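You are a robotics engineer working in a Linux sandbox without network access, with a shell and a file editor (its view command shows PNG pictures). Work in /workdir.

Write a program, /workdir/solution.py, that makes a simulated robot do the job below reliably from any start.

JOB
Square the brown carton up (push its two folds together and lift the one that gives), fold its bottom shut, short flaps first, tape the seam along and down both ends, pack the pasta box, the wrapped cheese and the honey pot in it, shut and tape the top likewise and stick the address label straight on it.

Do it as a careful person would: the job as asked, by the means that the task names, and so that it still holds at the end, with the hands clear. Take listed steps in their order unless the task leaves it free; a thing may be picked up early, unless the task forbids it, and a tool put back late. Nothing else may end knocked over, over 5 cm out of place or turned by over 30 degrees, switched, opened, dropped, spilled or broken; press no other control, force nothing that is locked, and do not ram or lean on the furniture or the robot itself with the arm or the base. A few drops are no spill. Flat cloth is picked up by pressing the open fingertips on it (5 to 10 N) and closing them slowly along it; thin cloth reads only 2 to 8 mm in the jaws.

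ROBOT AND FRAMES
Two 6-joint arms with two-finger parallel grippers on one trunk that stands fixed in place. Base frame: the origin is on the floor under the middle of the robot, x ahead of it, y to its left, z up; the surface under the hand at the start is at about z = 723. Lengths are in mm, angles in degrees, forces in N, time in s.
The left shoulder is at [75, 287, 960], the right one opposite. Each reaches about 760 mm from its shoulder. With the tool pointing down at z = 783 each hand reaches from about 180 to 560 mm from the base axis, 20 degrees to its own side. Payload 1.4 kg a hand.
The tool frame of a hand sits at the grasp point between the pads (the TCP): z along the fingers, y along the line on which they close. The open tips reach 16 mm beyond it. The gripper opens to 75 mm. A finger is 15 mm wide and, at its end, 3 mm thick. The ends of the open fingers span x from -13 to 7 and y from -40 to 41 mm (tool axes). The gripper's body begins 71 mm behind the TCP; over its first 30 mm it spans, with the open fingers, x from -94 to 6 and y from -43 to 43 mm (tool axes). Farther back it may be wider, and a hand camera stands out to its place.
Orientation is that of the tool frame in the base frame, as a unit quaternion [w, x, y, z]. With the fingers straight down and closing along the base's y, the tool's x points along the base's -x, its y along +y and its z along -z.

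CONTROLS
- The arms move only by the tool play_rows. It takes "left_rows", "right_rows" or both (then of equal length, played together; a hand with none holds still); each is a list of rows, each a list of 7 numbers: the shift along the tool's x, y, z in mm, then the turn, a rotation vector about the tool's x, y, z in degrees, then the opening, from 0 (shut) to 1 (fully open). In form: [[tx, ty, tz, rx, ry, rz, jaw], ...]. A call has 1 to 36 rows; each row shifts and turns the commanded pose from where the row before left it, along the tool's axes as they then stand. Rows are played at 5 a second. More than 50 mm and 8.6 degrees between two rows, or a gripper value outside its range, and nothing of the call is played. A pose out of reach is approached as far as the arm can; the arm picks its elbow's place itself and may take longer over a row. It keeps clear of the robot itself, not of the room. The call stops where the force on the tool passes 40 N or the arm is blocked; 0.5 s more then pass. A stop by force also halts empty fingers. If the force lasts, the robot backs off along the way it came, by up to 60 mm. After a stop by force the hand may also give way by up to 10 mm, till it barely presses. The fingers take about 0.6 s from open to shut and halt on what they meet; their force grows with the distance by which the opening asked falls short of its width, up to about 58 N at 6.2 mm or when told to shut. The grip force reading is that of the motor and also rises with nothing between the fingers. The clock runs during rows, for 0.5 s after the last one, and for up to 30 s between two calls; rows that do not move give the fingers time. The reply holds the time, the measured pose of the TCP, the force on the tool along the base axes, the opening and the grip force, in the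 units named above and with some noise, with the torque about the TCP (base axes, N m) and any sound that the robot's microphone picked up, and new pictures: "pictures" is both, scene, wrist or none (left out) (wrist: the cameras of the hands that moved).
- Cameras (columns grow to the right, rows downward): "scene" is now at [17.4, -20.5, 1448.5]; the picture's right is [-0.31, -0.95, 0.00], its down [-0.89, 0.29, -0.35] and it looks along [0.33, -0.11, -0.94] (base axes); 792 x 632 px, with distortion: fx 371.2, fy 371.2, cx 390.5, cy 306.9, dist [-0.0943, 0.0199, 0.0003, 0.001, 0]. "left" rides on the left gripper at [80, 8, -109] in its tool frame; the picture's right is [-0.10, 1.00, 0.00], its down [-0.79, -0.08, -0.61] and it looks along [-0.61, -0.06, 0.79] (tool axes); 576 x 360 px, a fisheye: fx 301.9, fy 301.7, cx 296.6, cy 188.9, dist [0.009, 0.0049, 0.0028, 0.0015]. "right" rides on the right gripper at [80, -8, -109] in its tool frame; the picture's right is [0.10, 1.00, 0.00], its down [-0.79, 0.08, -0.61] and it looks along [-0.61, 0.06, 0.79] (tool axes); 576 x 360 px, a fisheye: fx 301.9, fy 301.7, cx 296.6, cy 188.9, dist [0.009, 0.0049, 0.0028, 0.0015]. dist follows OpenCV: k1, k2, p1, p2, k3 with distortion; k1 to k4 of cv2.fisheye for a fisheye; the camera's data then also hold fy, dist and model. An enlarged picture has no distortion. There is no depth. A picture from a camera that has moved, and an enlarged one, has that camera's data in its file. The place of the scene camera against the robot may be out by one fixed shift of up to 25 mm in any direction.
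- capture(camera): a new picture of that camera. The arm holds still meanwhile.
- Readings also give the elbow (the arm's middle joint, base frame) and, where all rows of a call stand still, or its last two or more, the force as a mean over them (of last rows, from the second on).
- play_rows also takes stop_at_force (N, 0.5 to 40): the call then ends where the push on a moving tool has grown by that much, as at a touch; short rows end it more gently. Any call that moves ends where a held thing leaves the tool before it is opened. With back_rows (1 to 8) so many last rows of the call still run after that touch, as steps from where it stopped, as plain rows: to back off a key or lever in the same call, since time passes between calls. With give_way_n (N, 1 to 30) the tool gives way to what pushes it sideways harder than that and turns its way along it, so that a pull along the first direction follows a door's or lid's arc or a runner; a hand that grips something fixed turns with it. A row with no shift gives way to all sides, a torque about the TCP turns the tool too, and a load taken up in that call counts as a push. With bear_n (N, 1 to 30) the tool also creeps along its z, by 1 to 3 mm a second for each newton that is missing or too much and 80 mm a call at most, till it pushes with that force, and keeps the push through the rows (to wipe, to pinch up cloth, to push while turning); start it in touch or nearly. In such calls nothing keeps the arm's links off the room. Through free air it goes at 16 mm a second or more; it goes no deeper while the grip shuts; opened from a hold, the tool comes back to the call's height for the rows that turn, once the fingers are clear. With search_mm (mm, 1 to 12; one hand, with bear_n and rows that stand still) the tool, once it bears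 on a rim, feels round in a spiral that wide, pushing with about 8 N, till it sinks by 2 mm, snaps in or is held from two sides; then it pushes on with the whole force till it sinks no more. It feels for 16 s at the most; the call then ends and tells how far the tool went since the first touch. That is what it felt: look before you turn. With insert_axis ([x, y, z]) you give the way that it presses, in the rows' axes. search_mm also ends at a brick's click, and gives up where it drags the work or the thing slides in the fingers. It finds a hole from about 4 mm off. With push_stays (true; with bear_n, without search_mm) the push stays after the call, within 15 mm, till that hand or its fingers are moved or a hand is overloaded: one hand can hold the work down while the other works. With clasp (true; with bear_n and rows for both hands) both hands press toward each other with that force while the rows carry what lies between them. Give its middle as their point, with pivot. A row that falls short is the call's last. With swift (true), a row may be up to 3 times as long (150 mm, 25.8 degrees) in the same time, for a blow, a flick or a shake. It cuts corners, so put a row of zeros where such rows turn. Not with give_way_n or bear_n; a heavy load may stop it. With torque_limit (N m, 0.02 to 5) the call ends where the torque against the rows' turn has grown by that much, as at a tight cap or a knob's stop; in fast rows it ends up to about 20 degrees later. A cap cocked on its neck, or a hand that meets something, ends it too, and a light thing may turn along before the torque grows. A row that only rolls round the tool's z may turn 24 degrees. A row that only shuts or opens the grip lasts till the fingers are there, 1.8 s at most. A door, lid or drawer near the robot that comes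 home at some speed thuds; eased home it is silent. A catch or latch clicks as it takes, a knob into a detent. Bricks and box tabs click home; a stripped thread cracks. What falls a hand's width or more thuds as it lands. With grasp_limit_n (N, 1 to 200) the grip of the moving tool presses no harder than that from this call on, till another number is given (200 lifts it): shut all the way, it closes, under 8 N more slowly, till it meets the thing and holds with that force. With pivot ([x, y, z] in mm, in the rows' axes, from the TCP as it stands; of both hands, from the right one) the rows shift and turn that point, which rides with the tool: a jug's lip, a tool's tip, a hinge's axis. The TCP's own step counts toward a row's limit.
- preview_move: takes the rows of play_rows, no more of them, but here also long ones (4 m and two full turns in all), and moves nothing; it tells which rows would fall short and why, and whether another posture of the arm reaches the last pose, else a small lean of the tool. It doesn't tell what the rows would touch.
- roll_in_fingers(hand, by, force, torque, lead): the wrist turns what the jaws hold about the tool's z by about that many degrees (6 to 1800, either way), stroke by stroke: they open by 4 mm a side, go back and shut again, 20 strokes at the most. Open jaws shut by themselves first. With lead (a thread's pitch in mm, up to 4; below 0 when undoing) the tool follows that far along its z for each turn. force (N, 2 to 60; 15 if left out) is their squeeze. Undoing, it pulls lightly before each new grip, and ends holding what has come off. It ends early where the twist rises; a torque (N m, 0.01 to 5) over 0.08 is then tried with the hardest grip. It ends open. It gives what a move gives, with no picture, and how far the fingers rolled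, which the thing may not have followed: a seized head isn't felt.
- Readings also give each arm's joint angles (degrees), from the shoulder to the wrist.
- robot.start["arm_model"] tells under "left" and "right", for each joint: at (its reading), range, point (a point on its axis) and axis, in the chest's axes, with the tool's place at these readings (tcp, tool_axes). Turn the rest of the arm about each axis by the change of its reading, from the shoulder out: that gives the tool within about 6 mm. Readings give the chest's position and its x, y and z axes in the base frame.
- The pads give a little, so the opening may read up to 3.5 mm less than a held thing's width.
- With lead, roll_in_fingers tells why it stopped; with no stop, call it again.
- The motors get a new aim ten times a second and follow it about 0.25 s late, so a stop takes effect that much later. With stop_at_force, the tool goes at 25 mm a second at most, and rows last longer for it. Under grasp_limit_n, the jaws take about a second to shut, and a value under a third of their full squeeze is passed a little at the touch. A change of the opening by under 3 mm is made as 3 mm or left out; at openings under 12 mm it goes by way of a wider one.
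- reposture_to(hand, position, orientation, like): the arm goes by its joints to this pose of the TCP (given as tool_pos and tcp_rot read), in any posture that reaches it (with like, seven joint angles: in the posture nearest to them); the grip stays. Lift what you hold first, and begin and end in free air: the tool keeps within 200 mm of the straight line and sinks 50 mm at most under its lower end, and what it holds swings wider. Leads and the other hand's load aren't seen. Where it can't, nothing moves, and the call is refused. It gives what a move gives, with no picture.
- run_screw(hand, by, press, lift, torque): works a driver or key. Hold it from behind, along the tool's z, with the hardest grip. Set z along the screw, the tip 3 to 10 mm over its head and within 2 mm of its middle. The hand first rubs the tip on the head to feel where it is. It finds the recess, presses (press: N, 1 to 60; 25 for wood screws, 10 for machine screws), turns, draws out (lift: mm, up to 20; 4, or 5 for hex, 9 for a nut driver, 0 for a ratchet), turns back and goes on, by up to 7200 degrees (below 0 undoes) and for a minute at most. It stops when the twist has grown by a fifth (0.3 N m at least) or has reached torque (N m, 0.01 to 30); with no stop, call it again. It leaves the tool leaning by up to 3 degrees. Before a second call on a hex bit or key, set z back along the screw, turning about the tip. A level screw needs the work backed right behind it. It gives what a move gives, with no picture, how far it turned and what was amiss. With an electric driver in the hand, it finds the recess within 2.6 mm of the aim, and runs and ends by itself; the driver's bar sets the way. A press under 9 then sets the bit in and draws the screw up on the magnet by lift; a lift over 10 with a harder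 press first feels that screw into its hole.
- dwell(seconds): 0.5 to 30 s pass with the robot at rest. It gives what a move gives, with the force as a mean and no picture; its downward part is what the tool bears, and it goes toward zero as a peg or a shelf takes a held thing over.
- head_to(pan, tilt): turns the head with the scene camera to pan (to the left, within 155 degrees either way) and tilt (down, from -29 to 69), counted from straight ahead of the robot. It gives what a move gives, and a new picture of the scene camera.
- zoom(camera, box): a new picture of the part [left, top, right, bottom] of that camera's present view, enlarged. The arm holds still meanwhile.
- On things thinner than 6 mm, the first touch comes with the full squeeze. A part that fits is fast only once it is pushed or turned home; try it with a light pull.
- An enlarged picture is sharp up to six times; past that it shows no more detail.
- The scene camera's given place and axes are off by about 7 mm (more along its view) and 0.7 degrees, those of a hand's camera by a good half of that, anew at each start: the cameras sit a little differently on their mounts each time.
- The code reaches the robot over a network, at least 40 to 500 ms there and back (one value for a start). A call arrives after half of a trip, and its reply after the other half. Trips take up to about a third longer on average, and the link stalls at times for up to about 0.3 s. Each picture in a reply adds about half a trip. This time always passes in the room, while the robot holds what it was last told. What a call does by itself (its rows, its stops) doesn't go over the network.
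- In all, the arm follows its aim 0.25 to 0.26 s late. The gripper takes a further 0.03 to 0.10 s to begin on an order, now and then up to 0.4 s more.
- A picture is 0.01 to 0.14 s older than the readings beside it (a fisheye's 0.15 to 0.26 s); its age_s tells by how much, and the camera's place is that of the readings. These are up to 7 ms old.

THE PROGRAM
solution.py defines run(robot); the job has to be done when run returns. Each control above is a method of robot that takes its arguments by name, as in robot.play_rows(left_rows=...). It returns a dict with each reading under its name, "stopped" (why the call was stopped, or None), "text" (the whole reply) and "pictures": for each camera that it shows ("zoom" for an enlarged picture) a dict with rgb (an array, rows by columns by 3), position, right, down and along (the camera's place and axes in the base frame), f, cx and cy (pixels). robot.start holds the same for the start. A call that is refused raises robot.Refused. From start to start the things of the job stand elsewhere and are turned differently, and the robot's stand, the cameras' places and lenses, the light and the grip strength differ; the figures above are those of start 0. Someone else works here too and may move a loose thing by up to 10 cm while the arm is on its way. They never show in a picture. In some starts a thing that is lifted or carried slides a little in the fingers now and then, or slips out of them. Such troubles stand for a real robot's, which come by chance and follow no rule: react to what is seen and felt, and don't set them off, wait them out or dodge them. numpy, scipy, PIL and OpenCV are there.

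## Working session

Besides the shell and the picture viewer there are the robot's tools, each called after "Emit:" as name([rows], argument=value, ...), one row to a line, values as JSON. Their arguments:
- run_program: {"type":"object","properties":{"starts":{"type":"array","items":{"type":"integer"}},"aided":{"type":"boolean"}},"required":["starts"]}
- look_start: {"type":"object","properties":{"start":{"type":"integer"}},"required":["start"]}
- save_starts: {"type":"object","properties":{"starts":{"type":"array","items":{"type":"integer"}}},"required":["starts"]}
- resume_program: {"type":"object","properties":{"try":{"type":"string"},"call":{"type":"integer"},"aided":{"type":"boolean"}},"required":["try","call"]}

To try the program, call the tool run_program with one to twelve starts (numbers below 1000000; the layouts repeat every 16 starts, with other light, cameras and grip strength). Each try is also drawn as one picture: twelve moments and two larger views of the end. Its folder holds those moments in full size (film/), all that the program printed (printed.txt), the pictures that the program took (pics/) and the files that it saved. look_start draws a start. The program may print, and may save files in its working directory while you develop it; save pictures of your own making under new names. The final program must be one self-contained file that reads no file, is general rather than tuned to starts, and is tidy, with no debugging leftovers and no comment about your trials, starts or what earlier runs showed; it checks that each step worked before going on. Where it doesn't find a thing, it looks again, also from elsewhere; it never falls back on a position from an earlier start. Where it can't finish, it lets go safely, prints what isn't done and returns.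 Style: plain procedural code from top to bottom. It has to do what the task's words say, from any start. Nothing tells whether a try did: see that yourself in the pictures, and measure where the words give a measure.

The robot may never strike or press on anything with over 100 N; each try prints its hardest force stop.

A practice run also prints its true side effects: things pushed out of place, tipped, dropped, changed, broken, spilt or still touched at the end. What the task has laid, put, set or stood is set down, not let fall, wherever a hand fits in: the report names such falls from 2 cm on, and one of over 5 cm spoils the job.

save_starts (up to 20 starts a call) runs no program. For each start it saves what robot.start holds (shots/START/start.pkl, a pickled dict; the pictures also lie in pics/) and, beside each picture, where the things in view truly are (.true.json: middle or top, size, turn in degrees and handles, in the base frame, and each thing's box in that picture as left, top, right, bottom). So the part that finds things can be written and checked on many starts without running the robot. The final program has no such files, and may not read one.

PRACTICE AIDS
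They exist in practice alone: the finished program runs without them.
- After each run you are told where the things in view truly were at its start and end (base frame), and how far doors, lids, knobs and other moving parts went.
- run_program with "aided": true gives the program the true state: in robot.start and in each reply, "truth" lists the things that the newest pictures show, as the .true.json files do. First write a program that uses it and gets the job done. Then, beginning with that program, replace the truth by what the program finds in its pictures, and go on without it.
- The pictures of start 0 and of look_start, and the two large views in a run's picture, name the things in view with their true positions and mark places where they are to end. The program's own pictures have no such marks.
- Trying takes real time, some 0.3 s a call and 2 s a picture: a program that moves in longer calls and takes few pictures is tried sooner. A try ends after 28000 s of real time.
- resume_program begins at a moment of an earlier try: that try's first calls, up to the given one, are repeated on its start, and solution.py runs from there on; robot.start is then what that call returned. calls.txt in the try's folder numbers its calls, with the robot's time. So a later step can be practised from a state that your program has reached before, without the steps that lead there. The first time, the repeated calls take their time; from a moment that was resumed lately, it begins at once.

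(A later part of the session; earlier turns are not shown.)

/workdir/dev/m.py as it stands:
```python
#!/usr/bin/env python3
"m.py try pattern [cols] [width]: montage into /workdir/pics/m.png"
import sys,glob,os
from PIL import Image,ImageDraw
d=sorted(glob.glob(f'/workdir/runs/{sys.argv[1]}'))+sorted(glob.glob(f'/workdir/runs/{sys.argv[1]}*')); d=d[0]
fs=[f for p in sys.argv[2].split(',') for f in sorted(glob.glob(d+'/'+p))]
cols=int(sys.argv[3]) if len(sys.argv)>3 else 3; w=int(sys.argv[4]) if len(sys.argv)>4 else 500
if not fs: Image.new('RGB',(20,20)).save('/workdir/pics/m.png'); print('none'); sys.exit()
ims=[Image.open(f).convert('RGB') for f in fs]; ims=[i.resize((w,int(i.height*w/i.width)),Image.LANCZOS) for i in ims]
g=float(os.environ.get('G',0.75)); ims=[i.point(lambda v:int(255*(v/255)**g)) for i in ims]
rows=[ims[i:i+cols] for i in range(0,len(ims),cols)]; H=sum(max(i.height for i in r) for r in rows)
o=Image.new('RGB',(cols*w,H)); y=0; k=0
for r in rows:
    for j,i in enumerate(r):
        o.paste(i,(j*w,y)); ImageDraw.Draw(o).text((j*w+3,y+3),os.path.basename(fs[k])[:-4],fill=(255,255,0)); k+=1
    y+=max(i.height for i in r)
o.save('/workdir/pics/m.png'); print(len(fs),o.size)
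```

```bash
cd /workdir && cut -c1-260 runs/116_start119/log.txt | head -50; echo ------; grep -n "" runs/116_start123/log.txt | tail -32 | cut -c1-330
```

```text
  red 0.21 0.00
  flat [318.6 -88.9] 5.7 0.80 0.55 158
  cal 20 10 [402.9 -13.8 723. ] 0.2 
   [ 0.4  0.3  0.3  2.   0.6 -1.1  1.5 -0.2 -4.4  0.5 -0.8 -0.2 -3.2 -3.1 -0.1 -0.1  0.1] 
   [-0.2  0.1  0.5  1.2 -0.9  2.3 -1.5 -1.9 -5.4 -0.1 -0.9 -3.1 -0.1  0.9 -0.3 -0.2  0.1]
MARK calibrate 56 t 124 01:25
  saw pasta b 1 [398. 273.] 16 err [-5.  2.] -0 0.90 0.81 112
  saw wrapped 1 [265. 326.] 15 err [-6.  4.] -1 0.63 0.98 82
  saw label 1 [559. 335.] -22 err [-5.  2.] -0 0.58 0.82 105
  saw honey p 1 [ 330. -452.] 0 err [-9. -0.] -0 0.71 0.64 67
  saw tape gu 1 [ 308. -337.] 0 err [-7.  0.] 0 0.87 0.94 118
MARK survey 67 t 135 01:25
  flat [319.3 -62.4] 5.9 0.80 0.57 158
  folds -10 {'left': (([ 0., 15.,  0.]), 13), 'right': (([20., 15.,  0.]), 11)}
  flat [319.4 -62.4] 5.9 0.78 0.61 150
  sq #77 -1.0 2 7 [ 2. -1. -3.] [-2.  7. -0.] 399.8 [ 2. -7.  0.] | [326. -62. 730.] yaw -84 wall 2 B 0 -0 0 0 T 0 -0 0 0
  sq #79 -1.0 2 29 [ 5. -3. -2.] [-3. 14.  1.] 390.8 [  3. -22.   1.] | [326. -60. 730.] yaw -84 wall 2 B 0 -0 -0 0 T 0 -0 0 0
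  sq #81 -1.0 10 29 [ 5. -3. -2.] [-3. 14. -1.] 389.5 [  2. -25.  -1.] | [326. -60. 740.] yaw -84 wall 10 B 0 -0 -0 0 T 0 -0 0 0
  sq #83 -1.0 27 12 [ 3. -1. -3.] [-2.  8. -2.] 388.8 [  1. -11.  -1.] | [326. -52. 762.] yaw -84 wall 26 B 0 -0 -0 0 T 0 -0 0 0
  open #85 [ 3.  1. -3.] [-1.  7. -2.] [ -3. -12.   2.] | [320.   3. 806.] yaw -84 wall 81 B 0 -0 -0 0 T 4 -0 -0 0
  TEXT 86 stopped in row 26 (right hand): the force on the tool passed its limit at 40 N (the readings are from after the stop); the commanded pose is now the measured on
RETRY square_up 86 stopped in row 26 (right hand): the force on the tool passed its limit at 40 N (the readings are from after th
  fail #87 [0. 0. 0.] [0. 0. 0.] [ 6.  0. -4.] [ 6. -0.  4.] | [412.  -8. 806.] yaw 76 wall 88 B -0 0 -0 0 T 1 1 1 0
Trouble while square_up: stopped in row 26 (right hand): the force on the tool passed its limit at 40 N (the readings are from after the stop); the commanded pose is now the measured one.
  carton #99 [388. -67. 774.] yaw -14 sh -55 [ 5. -0. -2.  5.] 0.33 0.80 c1.00 | [396. -70. 772.] yaw 76 wall 34 B -0 0 -0 0 T 1 1 1 0
  folds -10 {'left': (([10., 25.,  0.]), 19), 'right': (([10., 15.,  0.]), 8)}
  sq #104 -9 34.9 12 [-4.  8. -3.] [ 8. 17.  5.] 379.4 [-8. -8.  5.] | [402. -54. 772.] yaw 76 wall 35 B -0 0 0 0 T 1 1 1 0
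  open #106 [-4.  8. -3.] [11. 26.  6.] [-4. -4.  1.] | [416.  -0. 808.] yaw 77 wall 85 B -0 0 0 0 T 1 1 1 0
  carried #108 [450.   0. 723.] [ -8. -19.   8.] [-9. 34.  6.] [-11.  -1.   8.] -12.5 223.8 | [450. -15. 818.] yaw 76 wall 107 B -0 0 0 0 T 1 1 4 0
  alone #112 [-6. 35.  3.] [-0.  3. 12.] | [445. -19. 806.] yaw 75 wall 98 B -0 0 -0 0 T 1 1 1 0
  leant #115 132 [-7. -6. -4.] [-1.  1. 22.] | [457.  25. 783.] yaw 75 wall 135 B -0 0 0 0 T 1 1 1 0
  carton #119 [434. -31. 807.] yaw -15 sh -2 [ 0. -0.  0.  0.] 0.90 0.90 c1.00 | [442. -32. 806.] yaw 75 wall 88 B -0 0 0 0 T 1 1 1 0
MARK square_up 120 t 273 01:28
  tumble ('left', (-35.0), 60, 25) 5
  still 0.89 174 [ 0.1  0.  -0. ]
  pinch #128 3.0 [2. 1. 2.] | [472. -40. 840.] yaw 74 wall 87 B -0 0 0 -5 T 1 1 3 0
  carried #132 3.0 [0. 1. 1.] | [430.  -0. 879.] yaw -90 wall 87 B -0 0 0 -2 T 1 1 1 0
  carton #137 [418.   0. 855.] yaw 89 sh 3 [-1. -2.  2. -3.] 0.76 0.76 c1.00 | [426.  -0. 854.] yaw 89 wall 87 B -0 0 0 -0 T 1 1 2 0
MARK stand_up 138 t 322 01:29
  still 0.79 149 [0.2 0.1 0. ]
  twist #149 -1.5 3.0 3.0 [ 1. -2.  1.] [-0. -0. -4.] | [427.  -3. 860.] yaw 89 wall 90 B -1 0 0 -0 T 1 1 1 0
  carton #155 [417.  -1. 855.] yaw 90 sh -0 [-2. -2.  2. -3.] 0.79 0.79 c1.00 | [425.  -2. 854.] yaw 89 wall 90 B -1 -0 0 -0 T 1 1 1 0
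  still 0.79 172 [-0.1  0.   0. ]
    fold 8.0 (([ 2.,  2., -0.]), 4) (([ 3., -2., -0.]), 5)
    fold 40.0 (([-0.,  9., -4.]), 33) (([-0., -9., -4.]), 33)
    fold 72.0 (([ -4.,  19., -10.]), 74) (([ -3., -17.,  -9.]), 74)
    fold 104.0 (([-3.,  7., -6.]), 109) (([-3., -7., -5.]), 109)
    fold 136.0 (([-3.,  3., -4.]), 139) (([-1., -3., -3.]), 138)
    fold 160.0 (([-1.,  1., -2.]), 160) (([-0., -2., -1.]), 160)
  fold #167 {'left': 0, 'right': 1} 160 | [426.  -2. 854.] yaw -90 wall 90 B 158 159 0 -0 T 1 1 1 0
------
228:  wall #581 -44 read [-119.   -2.  -29.] true [-136.    4.  -40.] rip 32 1 | [514.  65. 776.] yaw 17 91 B 90 90 90 90 T 98 90 90 90
229:  wall #583 -56 read [-119.   -2.  -42.] true [-136.    4.  -54.] rip 33 1 | [514.  65. 776.] yaw 17 91 B 90 90 90 90 T 98 90 90 90
230:  TEXT 584 heard: snap
231:  cut #585 44 read [-111.    1.  -37.] true [-138.    5.  -50.] rip 33 2 | [514.  65. 776.] yaw 17 91 B 90 90 90 90 T 98 90 90 90
232:  TEXT 590 heard: snap
233:  down [-1.  0. -0.] [-7.  1. 12.]
234:  carton #599 [514.  61. 776.] yaw 16 sh 1 [92. 92. 90. 90.] 0.73 0.73 c1.00 | [514.  65. 776.] yaw 17 wall 91 B 90 90 90 90 T 98 90 90 90
235:  tape 41 40 41 39 41 43 45 43 40 41 41 41 29 25 16 13 14 14 11 9 5 4 4 7
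236:MARK tape_top 601 t 1249 01:48
237:  saw label 1 [523. 418.] -25 err [ 2. -3.] -0 0.53 0.82 105
238:  label (68, 18) 0.53 0.82 105 [0.1 0.1 0. ]
239:  shut #612 (('true', ([112., 339.,  28.]), 50, 4), [795.0, 812.0]) gap 0.3 54.7 [3. 2. 8.] [-0. -1. -0.] [-0. -0.  1.]
240:  track 0.59 101 [0.5 0.4 0. ] 0.1 | [514.  62. 776.] 16 [514.  65. 776.] yaw 17
241:  lay #620 (('true', ([ 2., 40., 62.]), -88, 6), [828.0, 847.0]) gap 0.3 54.7 [0. 1. 2.] [-0. -0. -0.] [-1.  1.  0.]
242:  stance (20, 50, -80) 4.8
243:  press #626 (('true', ([ 2., 40., 62.]), -88, 6), [828.0, 847.0]) gap 0.3 0.0 [0. 1. 2.] [-5.  5. -4.] [5. 4. 9.]
244:  TEXT 630 left hand out of reach, approached as far as the arm can: row 4 (row 4: the arm would meet the other arm; short by 8.0 mm and 0.0 degrees)
245:  TEXT 631 left hand out of reach, approached as far as the arm can: row 1 (row 1: the arm would meet the other arm; short by 13.0 mm and 3.0 degrees)
246:  TEXT 632 left hand out of reach, approached as far as the arm can: row 1 (row 1: the arm would meet the other arm; short by 24.0 mm and 6.0 degrees)
247:RETRY stick_label 632 a pose was out of reach
248:  fail #633 [ 17. -16.   2.] [-5.  4. -5.] [ 2. -9. -3.] [0. 0. 8.] | [514.  65. 776.] yaw 17 wall 91 B 90 90 90 90 T 98 90 90 90
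249:Trouble while stick_label: a pose was out of reach.
250:  TEXT 638 left hand out of reach, approached as far as the arm can: row 6 (row 6: the arm would meet the other arm; short by 5.0 mm and 0.0 degrees)
251:  TEXT 639 left hand out of reach, approached as far as the arm can: row 1 (row 1: the arm would meet the other arm; short by 16.0 mm and 0.0 degrees)
252:  TEXT 640 left hand out of reach, approached as far as the arm can: row 1 (row 1: the arm would meet the other arm; short by 29.0 mm and 0.0 degrees)
253:Trouble while letting go: a pose was out of reach.
254:  carton #645 [514.  62. 776.] yaw 16 sh 1 [92. 92. 90. 90.] 0.67 0.67 c1.00 | [514.  65. 776.] yaw 17 wall 91 B 90 90 90 90 T 98 90 90 90
255:  carton #646 [514.  62. 776.] yaw 16 sh 1 [92. 92. 90. 90.] 0.67 0.67 c1.00 | [514.  65. 776.] yaw 17 wall 91 B 90 90 90 90 T 98 90 90 90
256:  stuck [-0.8  0.8  0. ] 1.6 0.75 1.00
257:  done #648 (('true', ([-0., 40., 52.]), -88, 0), [827.0, 829.0]) gap 25.2 0.0 [-2.  1. -1.] [ 2.  1. -2.] [ 5. -3.  1.]
258:MARK stick_label 651 t 1347 01:51
259:END
```

```bash
cd /workdir && grep -n "TEXT 86" runs/116_start119/log.txt | cut -c1-900; sed -n 84,90p runs/116_start119/calls.txt | cut -c1-300; ls runs/116_start119 runs/116_start119/film; cat src/h_turn.py | head -60; grep -n "def drawn_back" -A5 src/*.py
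```

```text
21:  TEXT 86 stopped in row 26 (right hand): the force on the tool passed its limit at 40 N (the readings are from after the stop); the commanded pose is now the measured on
84 168.7 s play_rows
85 168.9 s capture
86 174.8 s play_rows
87 175.0 s capture
88 175.2 s zoom
89 177.0 s play_rows
90 179.7 s play_rows
runs/116_start119:
calls.txt
d099_carton.pkl
d119_carton.pkl
d137_carton.pkl
d155_carton.pkl
d172_carton.pkl
d185_carton.pkl
d200_carton.pkl
d215_carton.pkl
d310_carton.pkl
d329_carton.pkl
d345_carton.pkl
d356_carton.pkl
d371_liftedpas.pkl
d375_aloftpas.pkl
d380_overpas.pkl
d383_nearpas.pkl
d390_carton.pkl
d413_liftedwra.pkl
d417_aloftwra.pkl
d422_overwra.pkl
d425_nearwra.pkl
d432_carton.pkl
d451_liftedhon.pkl
d456_alofthon.pkl
d463_overhon.pkl
d466_nearhon.pkl
d473_carton.pkl
d491_carton.pkl
d525_carton.pkl
d542_carton.pkl
d633_carton.pkl
d676_carton.pkl
film
film.png
log.txt
mark_calibrate.pkl
mark_fold_bottom.pkl
mark_fold_top.pkl
mark_pack.pkl
mark_square_up.pkl
mark_stand_up.pkl
mark_stick_label.pkl
mark_survey.pkl
mark_tape_bottom.pkl
mark_tape_top.pkl
mark_turn_over.pkl
pics
printed.txt
s088_fail.jpg
s099_carton.jpg
s119_carton.jpg
s129_pinch.jpg
s137_carton.jpg
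s155_carton.jpg
s172_carton.jpg
s185_carton.jpg
s200_carton.jpg
s205_tapegun.jpg
s209_inhand.jpg
s212_inhand.jpg
s215_carton.jpg
s224_inhand.jpg
s269_inhand.jpg
s310_carton.jpg
s311_tape.jpg
s329_carton.jpg
s337_pinch.jpg
s345_carton.jpg
s356_carton.jpg
s360_pastabox.jpg
s364_pastabox.jpg
s371_lifted.jpg
s375_aloft.jpg
s380_over.jpg
s383_near.jpg
s390_carton.jpg
s392_in.jpg
s402_wrappedcheese.jpg
s406_wrappedcheese.jpg
s413_lifted.jpg
s417_aloft.jpg
s422_over.jpg
s425_near.jpg
s432_carton.jpg
s434_in.jpg
s438_honeypot.jpg
s442_honeypot.jpg
s451_lifted.jpg
s456_aloft.jpg
s463_over.jpg
s466_near.jpg
s473_carton.jpg
s475_in.jpg
s491_carton.jpg
s525_carton.jpg
s530_tapegun.jpg
s536_inhand.jpg
s539_inhand.jpg
s542_carton.jpg
s549_inhand.jpg
s592_inhand.jpg
s633_carton.jpg
s634_tape.jpg
s646_shut.jpg
s655_lay.jpg
s662_press.jpg
s676_carton.jpg
s679_done.jpg
s680_end.jpg
solution.py

runs/116_start119/film:
00_0s.png
01_644s.png
02_925s.png
03_1012s.png
04_1214s.png
05_1241s.png
06_1286s.png
07_1306s.png
08_1316s.png
09_1323s.png
10_1425s.png
11_1481s.png
# ---------------------------------------------------------------- turning the carton

PINCH = vec(3, 0, 16)


def flap_grip(hand, carton, flap, offset, slant):
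    """A pinch on a flap, in the carton's own frame. The fingers come slanting from the hand's side, their roots clear of its edge."""
    middle, own, half = boards(carton)[flap]
    out, along, _ = own.T
    inward = along * np.sign(-SIDE[hand] * along[1])
    axes = frame(inward * sin(slant) - out * cos(slant), np.cross(out, inward))
    place = middle + out * (half[0] - np.clip(86 * cos(slant) - 13, 19, 28)) + inward * offset
    return carton["axes"].T @ (place - carton["middle"]), carton["axes"].T @ axes


def gripping(carton, grip, up=0, jaw=0):
    return way(carton["middle"] + carton["axes"] @ grip[0] + Z * up, carton["axes"] @ grip[1], jaw, PINCH)


def drawn_back(point, distance, up=0, **changes):
    return shifted(point, Z * up - point["axes"][:, 2] * distance, **changes)


def camera_room(hand, carton, point):
    """How far the hand's camera stays from the carton."""
    camera = carried(hand_balls(hand, 0)[:3], point["place"] - point["axes"] @ point["at"], point["axes"])
    return gap_to_solids(camera, boards(carton).values())


def tumble_ways(carton, flap, place, yaw, hand, offset, slant, dip):
    """Way points for standing a lying carton on its far end: to reach its flap, to pinch it, to carry it and to leave it."""
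    grip, middle = flap_grip(hand, carton, flap, offset, slant), carton["middle"]
    old_yaw = heading(boards(carton)[flap][1][:, 0]) + 180
    ahead, across = turn(Z * old_yaw)[:, :2].T
    edge = vec(*middle[:2], MAT_Z) + ahead * max(ahead @ (m - middle) + np.abs(ahead @ a) @ half for m, a, half in boards(carton).values())

    def tilted(angle):
        return moved(carton, edge + turn(across * angle) @ (middle - edge), turn(across * angle))

    dipped = gripping(tilted(dip), grip)["axes"]
    pinch = [{**gripping(tilted(dip * part), grip, jaw=jaw), "axes": dipped} for part, jaw in ((0, 50), (0.5, 20), (0.7, 0))]
    poses = [moved(carton, tilted(dip)["middle"] + (place - tilted(dip)["middle"]) * min(1, 1.3 * t),
                   turn(Z * wrapped(yaw - old_yaw) * t) @ turn(across * (dip + (90 - dip) * t))) for t in np.linspace(0, 1, 6)]
    carry, end = [gripping(pose, grip, 30) for pose in poses], gripping(poses[-1], grip)
    leave = [{**end, "jaw": 30}, drawn_back(end, 25, 40, jaw=30), drawn_back(end, 60, 45, jaw=30)]
    return [drawn_back(pinch[0], 75), pinch[0]], pinch[1:], carry + [end], leave


def plan_tumble(carton, flap, place, yaw):
    """The hand and the way points that suit a tumble best; nothing if the flap is out of reach."""
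    def worth(choice):
        ways = sum(tumble_ways(carton, flap, place, yaw, *choice), [])
        held = gripping(carton, flap_grip(choice[0], carton, flap, *choice[1:3]))
        return min(ease(choice[0], ways, surroundings()), camera_room(choice[0], carton, held))

    edge, leans = boards(carton)[flap][2][1] - 117, ((60, 15), (60, 25), (65, 15), (65, 25), (60, 35), (65, 35), (70, 25), (70, 35))
    choice, value = choose([(hand, offset - edge, slant, dip) for slant, dip in leans for offset in (-10, -35, -60) for hand in SIDE], worth, 3.5)
    #D print('  tumble', choice, round(value))
    return (choice[0], *tumble_ways(carton, flap, place, yaw, *choice)) if value >= 0 else None

src/h_turn.py:20:def drawn_back(point, distance, up=0, **changes):
src/h_turn.py-21-    return shifted(point, Z * up - point["axes"][:, 2] * distance, **changes)
src/h_turn.py-22-
src/h_turn.py-23-
src/h_turn.py-24-def camera_room(hand, carton, point):
src/h_turn.py-25-    """How far the hand's camera stays from the carton."""
```

```bash
cd /workdir && cat src/e_carton.py src/f_look.py
```

```text
# ---------------------------------------------------------------- the carton

LENGTH, WIDTH, HEIGHT, FLAP, BOARD, TAPE = 244.0, 164.0, 102.0, 80.5, 4.0, 48.0
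FAR, NEAR, LEFT, RIGHT = range(4)
SHUT, AJAR = vec(92, 92, 90, 90), vec(92, 92, 52, 52)
ON_SIDE, ON_END = np.column_stack([Y, Z, X]), np.column_stack([-Z, Y, X])


def carton_at(place, axes, upper=(0, 0, 0, 0), lower=(0, 0, 0, 0), shear=0.0):
    """A carton that rests on the mat. Its own x runs along the seam and its z along the tube.

    Flaps are listed as far, near (the short ones), left and right; 0 is upright and 90 shut.
    """
    carton = {"middle": vec(*place[:2], 0), "axes": axes, "shear": shear, "upper": vec(*upper), "lower": vec(*lower)}
    lowest = min(middle[2] - np.abs(own[2]) @ half for middle, own, half in boards(carton).values())
    carton["middle"][2] = MAT_Z - lowest
    return carton


def yaw_of(carton):
    """The heading of the seam; of a lying carton, that of the tube."""
    return heading(carton["axes"][:, 2 if is_lying(carton) else 0])


def is_lying(carton):
    return carton["axes"][2, 2] < 0.7


def is_shut(carton):
    return carton["upper"].min() > 85


def wall(carton, side):
    """A wall's middle, its inward normal, its direction and its half length."""
    along, across, _ = carton["axes"].T
    slant = sin(carton["shear"]) * along + cos(carton["shear"]) * across
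    s = 1 if side in (FAR, LEFT) else -1
    if side in (FAR, NEAR):
        normal = cos(carton["shear"]) * along - sin(carton["shear"]) * across
        return carton["middle"] + s * LENGTH / 2 * along, -s * normal, slant, WIDTH / 2
    return carton["middle"] + s * WIDTH / 2 * slant, -s * across, along, LENGTH / 2


def hinge(carton, side, end=1):
    """The middle of a flap's crease; end is 1 for the upper flaps and -1 for the lower."""
    return wall(carton, side)[0] + end * carton["axes"][:, 2] * (HEIGHT / 2 - (4 if side in (FAR, NEAR) else 0))


def boards(carton):
    """The walls and flaps as solids, under (side, 0) and (side, end)."""
    solids, up = {}, carton["axes"][:, 2]
    for side in range(4):
        middle, inward, along, half = wall(carton, side)
        solids[side, 0] = middle, np.column_stack([up, along, inward]), vec(HEIGHT / 2 - (4 if side in (FAR, NEAR) else 0), half, BOARD / 2)
        for end, angle in ((1, carton["upper"][side]), (-1, carton["lower"][side])):
            out, face = end * up * cos(angle) + inward * sin(angle), inward * cos(angle) - end * up * sin(angle)
            solids[side, end] = (hinge(carton, side, end) + out * FLAP / 2, np.column_stack([out, along, face]),
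                                 vec(FLAP / 2, half - 5, BOARD / 2))
    return solids


# Edge points in a board's own axes, as parts of its half sizes, with the axis that each edge runs along.
FLAP_RIM = [(x, y, 0) for x in np.linspace(-0.7, 0.85, 7) for y in (-1, 1)]
FLAP_EDGES = {count: np.array(FLAP_RIM + [(1, y, 1) for y in np.linspace(-0.93, 0.93, count)]) for count in (15, 22)}
CREASE_EDGES = {count: np.array([(-1, y, 1) for y in np.linspace(-0.93, 0.93, count)]) for count in (15, 22)}
CORNER_EDGES = np.array([(x, y * 1.008, 0) for x in np.linspace(-0.85, 0.85, 9) for y in (-1, 1)])


def board_edges(solid, marks):
    middle, axes, half = solid
    return middle + (marks[:, :2] * half[:2]) @ axes[:, :2].T, axes.T[marks[:, 2].astype(int)]


def shut_edges(carton, end):
    """The outline of a shut top or bottom, and the edges of the tape on the top as far as it is laid."""
    a, b, z = (LENGTH + BOARD) / 2, (WIDTH + BOARD) / 2, end * HEIGHT / 2
    edges = [((-a, s * b, z), (a, s * b, z)) for s in (-1, 1)] + [((s * a, -b, z - 3 * end), (s * a, b, z - 3 * end)) for s in (-1, 1)]
    if end == 1 and not is_lying(carton):
        edges += [((7 - a, s * 28, z + 2), (7 - a, s * 78, z + 2)) for s in (-1, 1)]
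        edges += [((WORLD["laid"], s * TAPE / 2, z + 2.5), (a, s * TAPE / 2, z + 2.5)) for s in (-1, 1) if WORLD["laid"] < a]
    axes = np.column_stack([carton["axes"][:, 0], wall(carton, FAR)[2], carton["axes"][:, 2]])
    points, tangents = lines(edges, 10)
    return carton["middle"] + points @ axes.T, tangents @ axes.T


def carton_edges(carton, bent):
    """Edge points, tangents and solids of the carton. Only the creases listed as bent show as edges."""
    solids, shut = boards(carton), [end for end in (-1, 1) if ("shut", end) in bent]
    edges = [shut_edges(carton, end) for end in shut]
    for (side, end), solid in solids.items():
        count = 15 if side in (FAR, NEAR) else 22
        if end and end not in shut:
            edges += [board_edges(solid, FLAP_EDGES[count])] + [board_edges(solid, CREASE_EDGES[count])] * ((side, end) in bent)
        if not end and side in (LEFT, RIGHT):
            edges.append(board_edges(solid, CORNER_EDGES))
    return np.vstack([e[0] for e in edges]), np.vstack([e[1] for e in edges]), list(solids.values())


def bent_creases(carton):
    ends = {1: carton["upper"], -1: carton["lower"]}
    return ([(side, end) for end in ends for side in range(4) if abs(ends[end][side]) > 25]
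            + [("shut", end) for end in ends if ends[end].min() > 85])


def varied(carton, x, y, yaw=0, shear=0, upper=0):
    return carton_at(vec(x, y), turn(Z * yaw) @ carton["axes"], carton["upper"] + upper, carton["lower"], carton["shear"] + shear)


def moved(carton, place, axes):
    """The carton at another place, turned by the given axes."""
    return carton_at(place, axes @ carton["axes"], carton["upper"], carton["lower"], carton["shear"])


def best_flap_angle(picture, maps, carton, side, usual, leeway):
    """The angle at which an upper flap's edges are seen best; seen edge on, they cannot be told from its crease."""
    marks, scores = FLAP_EDGES[15 if side in (FAR, NEAR) else 22], {}
    for angle in np.arange(usual - 2.5 * leeway, usual + 2.5 * leeway, 2.0):
        upper = carton["upper"].copy()
        upper[side] = angle
        solids = boards({**carton, "upper": upper})
        points, tangents = board_edges(solids[side, 1], marks)
        seen = in_view(picture, points, solids.values())
        clear = pixel_values(picture, maps, direction_of(normals_in(picture, points, tangents)[1]), points)
        middle, axes, _ = solids[side, 1]
        facing = min(1, 0.3 + 3 * abs(unit(middle - picture["eye"]) @ axes[:, 2]))
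        scores[angle] = facing * (clear[seen] - 0.3).sum() - 0.7 * ((angle - usual) / leeway) ** 2
    return max(scores, key=scores.get)


def locate_carton(picture, guess, reach=30, swing=10, shear=0.3, flaps=4):
    """Fits the carton to a picture, from a guess; the other arguments tell how far that may be off.

    A lying carton shows its lower flaps and its whole height, so these get some slack, too.
    """
    def model(values):
        carton, (rise, *lower) = varied(guess, *values[:4], values[4:8]), values[8:] if slack else np.zeros(5)
        return carton_edges({**carton, "middle": carton["middle"] + rise * Z, "lower": carton["lower"] + lower}, bent)

    flaps, bent, found = np.broadcast_to(flaps, 4) + 0.1, bent_creases(guess), []
    maps, slack = edge_maps(picture, 2), [3] * 5 * int(is_lying(guess))
    yaws = np.arange(-(swing // 2.5), swing // 2.5 + 1) * 2.5
    for spot in search(picture, lambda *v: carton_edges(varied(guess, *v), bent), guess["middle"], reach, yaws, max(5, reach / 24), count=2):
        values = vec(*spot, *np.zeros(5 + len(slack)))
        for spread in (vec(5, 5, 2, shear, *np.minimum(flaps, 8), *slack), vec(2, 2, 1, min(shear, 2), *np.minimum(flaps, 3), *slack)):
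            result = fit(picture, model, values, spread, 60)
            values = result["values"]
            carton = varied(guess, *values[:4], values[4:8])
            for side in np.flatnonzero((flaps > 5) & (spread[0] > 2)):
                carton["upper"][side] = best_flap_angle(picture, maps, carton, side, guess["upper"][side], flaps[side])
                values[4 + side] = carton["upper"][side] - guess["upper"][side]
        found.append({**carton, "share": result["share"], "count": result["count"]})
    return max(found, key=lambda carton: carton["share"])


# ---------------------------------------------------------------- finding things

# Where a thing is looked for first, from the middle of the mat, how far round there, and at which turns.
ZONES = {"pasta box": (vec(-30, 420, 0), vec(290, 240), np.arange(-90, 90, 6)),
         "wrapped cheese": (vec(-30, 420, 0), vec(290, 240), np.arange(-90, 90, 6)),
         "label": (vec(170, 330, 0), vec(200, 200), np.arange(-44, 45, 4)),
         "honey pot": (vec(-50, -440, 0), vec(220, 200), np.zeros(1)),
         "tape gun": (vec(-90, -320, 0), vec(150, 150), np.arange(-45, 46, 3))}
# The other shapes and turns in which a thing is looked for, once it may have fallen.
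TUMBLES = {"honey pot": [("lying pot", np.arange(-180, 0, 10)), ("lying pot", np.arange(0, 180, 10))],
           "tape gun": [("tape gun", np.arange(48, 315, 4))]}


def turn_head(pan):
    if WORLD["pan"] != pan:
        WORLD["pan"], WORLD["view"] = pan, picture_from(call("head_to", pan=pan, tilt=58)["pictures"]["scene"])


def locate_again(picture, thing, reach):
    turns = [0] if thing["shape"] == "honey pot" else thing["yaw"] + np.arange(-6, 7, 3)
    return locate(picture, thing["shape"], thing["place"], reach, turns, 3, behind=carton_solids())


def close_picture(thing):
    points = placed(thing["shape"], thing["place"], thing["axes"])[0]
    middle = (points.min(0) + points.max(0)) / 2
    return scene_picture(middle, norm(points - middle).max() + 60)


def find_thing(name):
    """Finds a thing with the scene camera. If in doubt, it looks farther round, with the head turned."""
    offset, reach, yaws = ZONES[name]
    middle, found = WORLD["mat"] + offset, []
    forms = [(name, yaws)] + TUMBLES.get(name, []) * (name in WORLD["fallen"])
    park()
    for pan, more in ((0, 0), (round(heading(middle) / 2), 100), (round(heading(middle)), 40)):
        turn_head(pan)
        picture = scene_picture(middle, reach.max() + more + 110)
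        roughs = [locate(picture, form, middle, reach + more, turns, 6) for form, turns in forms]
        found.append(max((locate_again(close_picture(rough), rough, 9) for rough in roughs), key=likeness))
        if likeness(found[-1]) > 0.8:
            break
    turn_head(0)
    thing = max(found, key=lambda one: likeness(one) + 0.1 * (one is found[0]))
    #D seen_thing(name, thing, len(found))
    if likeness(thing) < 0.55:
        raise Trouble(f"the {name} is not to be seen")
    WORLD["things"][name] = thing
    return thing


def confirmed(hand, name):
    """Looks at a thing with the camera of the hand over it; gives nothing if it may have been moved meanwhile.

    That camera judges best where the thing lies to its right or left, so only this is taken over.
    If it fails twice at one place, the scene camera has found the thing there twice and is right.
    """
    thing, picture = WORLD["things"][name], hand_picture(hand)
    now = locate(picture, thing["shape"], thing["place"], 15, [thing["yaw"]], 3, behind=carton_solids())
    #D e = placed(now['shape'], now['place'], now['axes'], picture['eye']); save(name, picture, e[0], e[2]); refresh(); seen_thing(name, now, 0); print('     shift', now['place'] - thing['place'])
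    if likeness(now) > 0.48 and now["share"] > 0.4 and norm(now["place"] - thing["place"]) < 14:
        sideways = picture["axes"][:, 0] * (1, 1, 0)
        return {**thing, "place": thing["place"] + sideways * np.clip(sideways @ (now["place"] - thing["place"]), -7, 7)}
    doubted, WORLD["doubted"] = WORLD.get("doubted", 0), thing["place"]
    return thing if norm(thing["place"] - doubted) < 4 else None


def survey():
    for name in ZONES:
        find_thing(name)


def look_at_flat(near):
    """The flat carton, looked for close to where it lay and, if it is not there, farther round."""
    for reach, swing, step in ((12, 6, 4), (130, 45, 7)):
        flat = locate(scene_picture(near["place"], 270 + reach), "flat carton", near["place"], reach,
                      near["yaw"] + np.arange(-swing, swing + 1, 3), step, MAT_Z)
        #D print('  flat', flat['place'][:2], flat['yaw'], '%.2f %.2f' % (flat['share'], flat['colour']), flat['count'])
        if flat["share"] > 0.55:
            return flat
    raise Trouble("the flat carton is not to be seen")


def flipped(carton, place, yaw):
    """The carton standing with its other end up."""
    return carton_at(place, turn(Z * yaw), carton["lower"], carton["upper"], -carton["shear"])


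def all_poses(carton):
    """The carton on each of its faces, at headings all round."""
    place, ends = carton["middle"], sorted((carton["upper"], carton["lower"]), key=sum, reverse=True)
    standing = [carton_at(place, turn(Z * yaw), *order) for order in (ends, ends[::-1]) for yaw in range(-25, 111, 45)]
    return standing + [carton_at(place, turn(Z * yaw) @ axes, *ends) for axes in (ON_SIDE, ON_END) for yaw in range(-135, 181, 45)]


def credit(picture, carton):
    """How well a fitted carton suits the picture: its edges are met, and the mat does not show where its boards are."""
    points = np.array([middle + axes @ (half * (i, j, 0)) for middle, axes, half in boards(carton).values() for i in (-0.5, 0.5) for j in (-0.5, 0.5)])
    return carton["share"] * min(1, np.mean(redness(picture, points) > WORLD["least red"]) / 0.7)


def look_at_carton(guess=None, shear=2, flaps=5, or_else=(), anyhow=False):
    """Parks the hands and finds the carton; shear and flaps tell how far the guess may be off in these.

    It may also be as in one of the guesses `or_else`, and with `anyhow` it may have tumbled into any pose.
    """
    def best(picture, guesses, reach, swing):
        found = [locate_carton(picture, one, reach, swing, shear, flaps) for one in guesses]
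        return max(({**carton, "share": credit(picture, carton)} for carton in found), key=lambda carton: carton["share"])

    guess = WORLD["carton"] = guess or WORLD["carton"]
    park()
    picture = scene_picture(guess["middle"], 290)
    near, far = best(picture, [guess], 30, 10), best(picture, [guess, *or_else], 120, 25)
    carton = far if far["share"] > near["share"] + 0.04 * (norm(near["middle"] - guess["middle"]) < 25) else near
    if carton["share"] < 0.5:
        poses = all_poses(guess) if anyhow else [moved(guess, guess["middle"], turn(Z * yaw)) for yaw in (0, -45, 45)]
        rough = best(scene_picture(guess["middle"], 480), poses, 240, 25)
        picture = scene_picture(rough["middle"], 290)
        far = best(picture, [rough], 10, 5)
        carton = far if far["share"] > carton["share"] + 0.08 else carton
    #D seen_carton(picture, guess, carton, near, far, shear, flaps)
    if carton["share"] < 0.38:
        raise Trouble("the carton is not as it should be")
    WORLD["carton"] = carton
    return carton


def look_at_top():
    """Finds the carton with its flaps folded; they may lie shut or stand ajar."""
    return look_at_carton({**WORLD["carton"], "upper": SHUT}, flaps=0, or_else=[{**WORLD["carton"], "upper": AJAR}])


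def track_carton(guess):
    """Finds the carton close to a guess with the hands where they are; if they hide it, the guess stands."""
    now = locate_carton(scene_picture(guess["middle"], 290), guess, 20, 5, 0.3, 0)
    #D print('  track', '%.2f' % now['share'], now['count'], now['middle'] - guess['middle'], yaw_of(now) - yaw_of(guess), '|', now['middle'].round(), round(yaw_of(now)), true_carton())
    WORLD["carton"] = now if now["count"] > 60 and now["share"] > 0.4 else guess
    return WORLD["carton"]


def check_place():
    """Makes sure that the carton has not left its place since it was found; the hands stay where they are."""
    carton = WORLD["carton"]
    picture = scene_picture(carton["middle"], 290)
    now = locate_carton(picture, carton, 5, 0, 0.3, 2)
    #D print('  still', '%.2f' % now['share'], now['count'], now['middle'] - carton['middle'])
    if now["count"] > 50 and (now["share"] < 0.6 * carton["share"] or norm(now["middle"] - carton["middle"]) > 9):
        WORLD["carton"] = locate_carton(picture, carton, 120, 25, 0.3, 2)
        raise Trouble("the carton is no longer where it was found")
```

View /workdir/runs/116_start119/s088_fail.jpg

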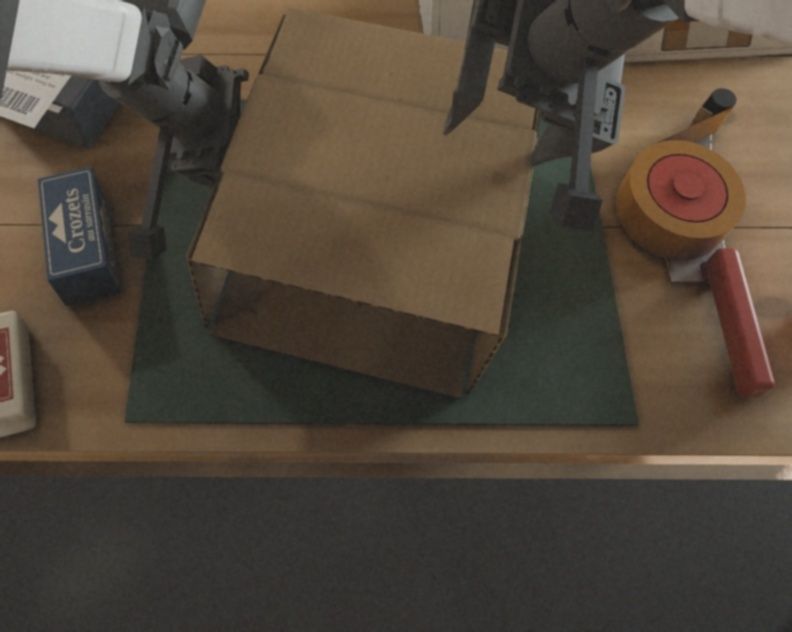

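```bash
cd /workdir && grep -h "carried #" runs/116_start*/log.txt | grep "\[4[56]" | cut -c1-200; grep -l "passed its limit" runs/1[01]*/log.txt | wc -l; grep -H "RETRY.*passed its limit" runs/1[01]*/log.txt | cut -c1-140
```

```text
  carried #86 [450. -50. 723.] [ -1. -22.   8.] [ 1. 27.  3.] [-8. -1.  4.] -11.7 226.5 | [448. -69. 815.] yaw 78 wall 108 B 0 -0 0 0 T 0 1 5 0
  carried #102 [450. -50. 723.] [ -5. -20.   6.] [ 3. 19. -1.] [-9. -4. -2.] -9.6 233.1 | [442. -76. 806.] yaw 78 wall 105 B 0 0 0 0 T 1 1 1 0
  carried #125 2.9 [2. 1. 0.] | [458. -46. 851.] yaw 89 wall 90 B -0 0 0 -2 T 1 1 1 0
  carried #109 [450. -70. 723.] [  2. -18.   7.] [ 1. 21.  2.] [ 4. -2.  6.] -11.6 238.0 | [390. -68. 815.] yaw -73 wall 96 B 0 0 0 0 T 0 -0 0 0
  carried #120 [465.   0. 723.] [ -6. -10.   2.] [19. 22.  4.] [ 4. -1.  4.] -5.4 240.1 | [477. -12. 814.] yaw 83 wall 93 B 0 -0 0 0 T 0 -0 0 0
  carried #136 [465.   0. 723.] [ -6. -23.   6.] [ 4. 22. -1.] [ 8.  0. -0.] -9.6 228.0 | [466. -17. 806.] yaw 80 wall 106 B 0 -0 0 0 T 0 -0 0 0
  carried #103 [465. -20. 723.] [ -3. -23.  10.] [ 7. 24.  2.] [-8. -2.  1.] -9.8 227.3 | [438. -38. 808.] yaw 78 wall 103 B 0 0 0 0 T 0 -0 4 0
  carried #119 [465. -20. 723.] [ -3. -21.   8.] [ 6. 21.  1.] [-8. -4. -1.] -9.5 230.4 | [450. -38. 806.] yaw 80 wall 104 B 0 0 0 0 T 0 -0 1 0
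  carried #142 3.0 [1. 0. 2.] | [458. -11. 851.] yaw -89 wall 90 B 0 0 0 -2 T 0 -0 1 0
  carried #90 [450.   0. 723.] [ -2. -20.   7.] [ 2. 20.  2.] [ 7. -1.  3.] -10.7 236.0 | [410.  -5. 815.] yaw -70 wall 96 B 0 -0 0 0 T 0 -0 0 0
  carried #106 [450.   0. 723.] [ -7. -22.   9.] [ 8. 17.  1.] [-8. -5. -2.] -7.9 231.8 | [444. -15. 808.] yaw 80 wall 104 B -0 0 0 0 T 0 0 0 0
  carried #108 [450.   0. 723.] [ -8. -19.   8.] [-9. 34.  6.] [-11.  -1.   8.] -12.5 223.8 | [450. -15. 818.] yaw 76 wall 107 B -0 0 0 0 T 1 1 4 0
  carried #88 [465.   0. 723.] [ -3. -22.   6.] [20. 20.  4.] [-6. -4.  1.] -6.2 231.0 | [477. -14. 818.] yaw 83 wall 98 B 0 -0 1 0 T 0 -0 0 0
  carried #87 [465.   0. 723.] [ -8. -15.   5.] [10. 23.  2.] [-5. -4.  6.] -7.3 235.8 | [469.  -8. 818.] yaw 84 wall 96 B 0 -0 0 0 T 0 -0 0 0
  carried #111 2.9 [-1.  1. -3.] | [462.  -3. 851.] yaw -89 wall 86 B -0 -0 0 -2 T 0 -0 0 0
  carried #89 [450.   0. 723.] [ -5. -23.  12.] [12. 21.  2.] [-7. -5. -1.] -7.9 229.0 | [463. -14. 820.] yaw 82 wall 101 B 0 -0 0 0 T 0 -0 -0 0
  carried #112 3.1 [ 2.  1. -1.] | [465.  -3. 852.] yaw -90 wall 90 B -0 0 0 -2 T -0 0 0 0
  carried #87 [465.   0. 723.] [ -0. -10.   4.] [21. 23.  2.] [-7. -5.  5.] -6.5 239.7 | [482. -11. 812.] yaw 84 wall 93 B 0 -0 -0 0 T 0 -0 1 0
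  carried #111 2.9 [ 0.  1. -3.] | [465.  -6. 851.] yaw -89 wall 85 B 0 -0 0 -2 T 0 0 1 0
  carried #110 [450.   0. 723.] [ -5. -17.   7.] [ 6. 20.  4.] [-8. -4.  6.] -9.0 237.6 | [463. -12. 818.] yaw 78 wall 96 B 0 -0 1 0 T 0 -0 1 0
  carried #134 2.9 [ 0. -0. -2.] | [465.  -4. 852.] yaw -89 wall 87 B -0 0 1 -2 T -0 0 1 0
  carried #106 [450.   0. 723.] [ -4. -21.   8.] [11. 20.  3.] [-8. -5.  3.] -8.1 232.4 | [459. -18. 818.] yaw 80 wall 98 B 0 -0 0 0 T 0 -0 0 0
  carried #130 2.9 [ 0.  0. -0.] | [460.  -8. 854.] yaw -90 wall 87 B -0 -0 0 -2 T -0 -0 0 0
15
runs/102_start0/log.txt:RETRY square_up 85 stopped in row 13 (right hand): the force on the tool passed its limit at 40 N (the readings are 
runs/102_start13/log.txt:RETRY pack 349 stopped in row 7 (left hand): the force on the tool passed its limit at 43 N (the readings are from 
runs/102_start13/log.txt:RETRY pack 367 stopped in row 7 (left hand): the force on the tool passed its limit at 42 N (the readings are from 
runs/102_start13/log.txt:RETRY pack 383 stopped in row 7 (left hand): the force on the tool passed its limit at 46 N (the readings are from 
runs/102_start13/log.txt:RETRY pack 399 stopped in row 7 (left hand): the force on the tool passed its limit at 46 N (the readings are from 
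runs/102_start17/log.txt:RETRY square_up 84 stopped in row 8 (left hand): the force on the tool passed its limit at 40 N (the readings are f
runs/102_start17/log.txt:RETRY square_up 198 stopped in row 6 (left hand): the force on the tool passed its limit at 42 N (the readings are 
runs/104_start45/log.txt:RETRY square_up 89 stopped in row 19 (right hand): the force on the tool passed its limit at 40 N (the readings are
runs/107_start51/log.txt:RETRY square_up 77 stopped in row 7 (left hand): the force on the tool passed its limit at 40 N (the readings are f
runs/107_start52/log.txt:RETRY square_up 79 stopped in row 5 (left hand): the force on the tool passed its limit at 40 N (the readings are f
runs/107_start53/log.txt:RETRY pack 371 stopped in row 7 (left hand): the force on the tool passed its limit at 40 N (the readings are from 
runs/107_start56/log.txt:RETRY stick_label 597 stopped in row 9 (left hand): the force on the tool passed its limit at 40 N (the readings ar
runs/107_start57/log.txt:RETRY tape_seam 547 stopped in row 11 (left hand): the force on the tool passed its limit at 40 N (the readings are
runs/109_start67/log.txt:RETRY stick_label 890 stopped in row 8 (left hand): the force on the tool passed its limit at 40 N (the readings ar
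runs/115_start97/log.txt:RETRY square_up 78 stopped in row 8 (left hand): the force on the tool passed its limit at 40 N (the readings are f
runs/116_start119/log.txt:RETRY square_up 86 stopped in row 26 (right hand): the force on the tool passed its limit at 40 N (the readings ar
```

```bash
cd /workdir && ls runs/116_start123/s6*; python3 dev/m.py 116_start123 "s6[234]*.jpg" 2 760
```

```text
runs/116_start123/s600_tape.jpg
runs/116_start123/s613_shut.jpg
runs/116_start123/s621_lay.jpg
runs/116_start123/s627_press.jpg
runs/116_start123/s634_fail.jpg
runs/116_start123/s645_carton.jpg
runs/116_start123/s646_carton.jpg
runs/116_start123/s649_done.jpg
runs/116_start123/s650_end.jpg
6 (1520, 1818)
```

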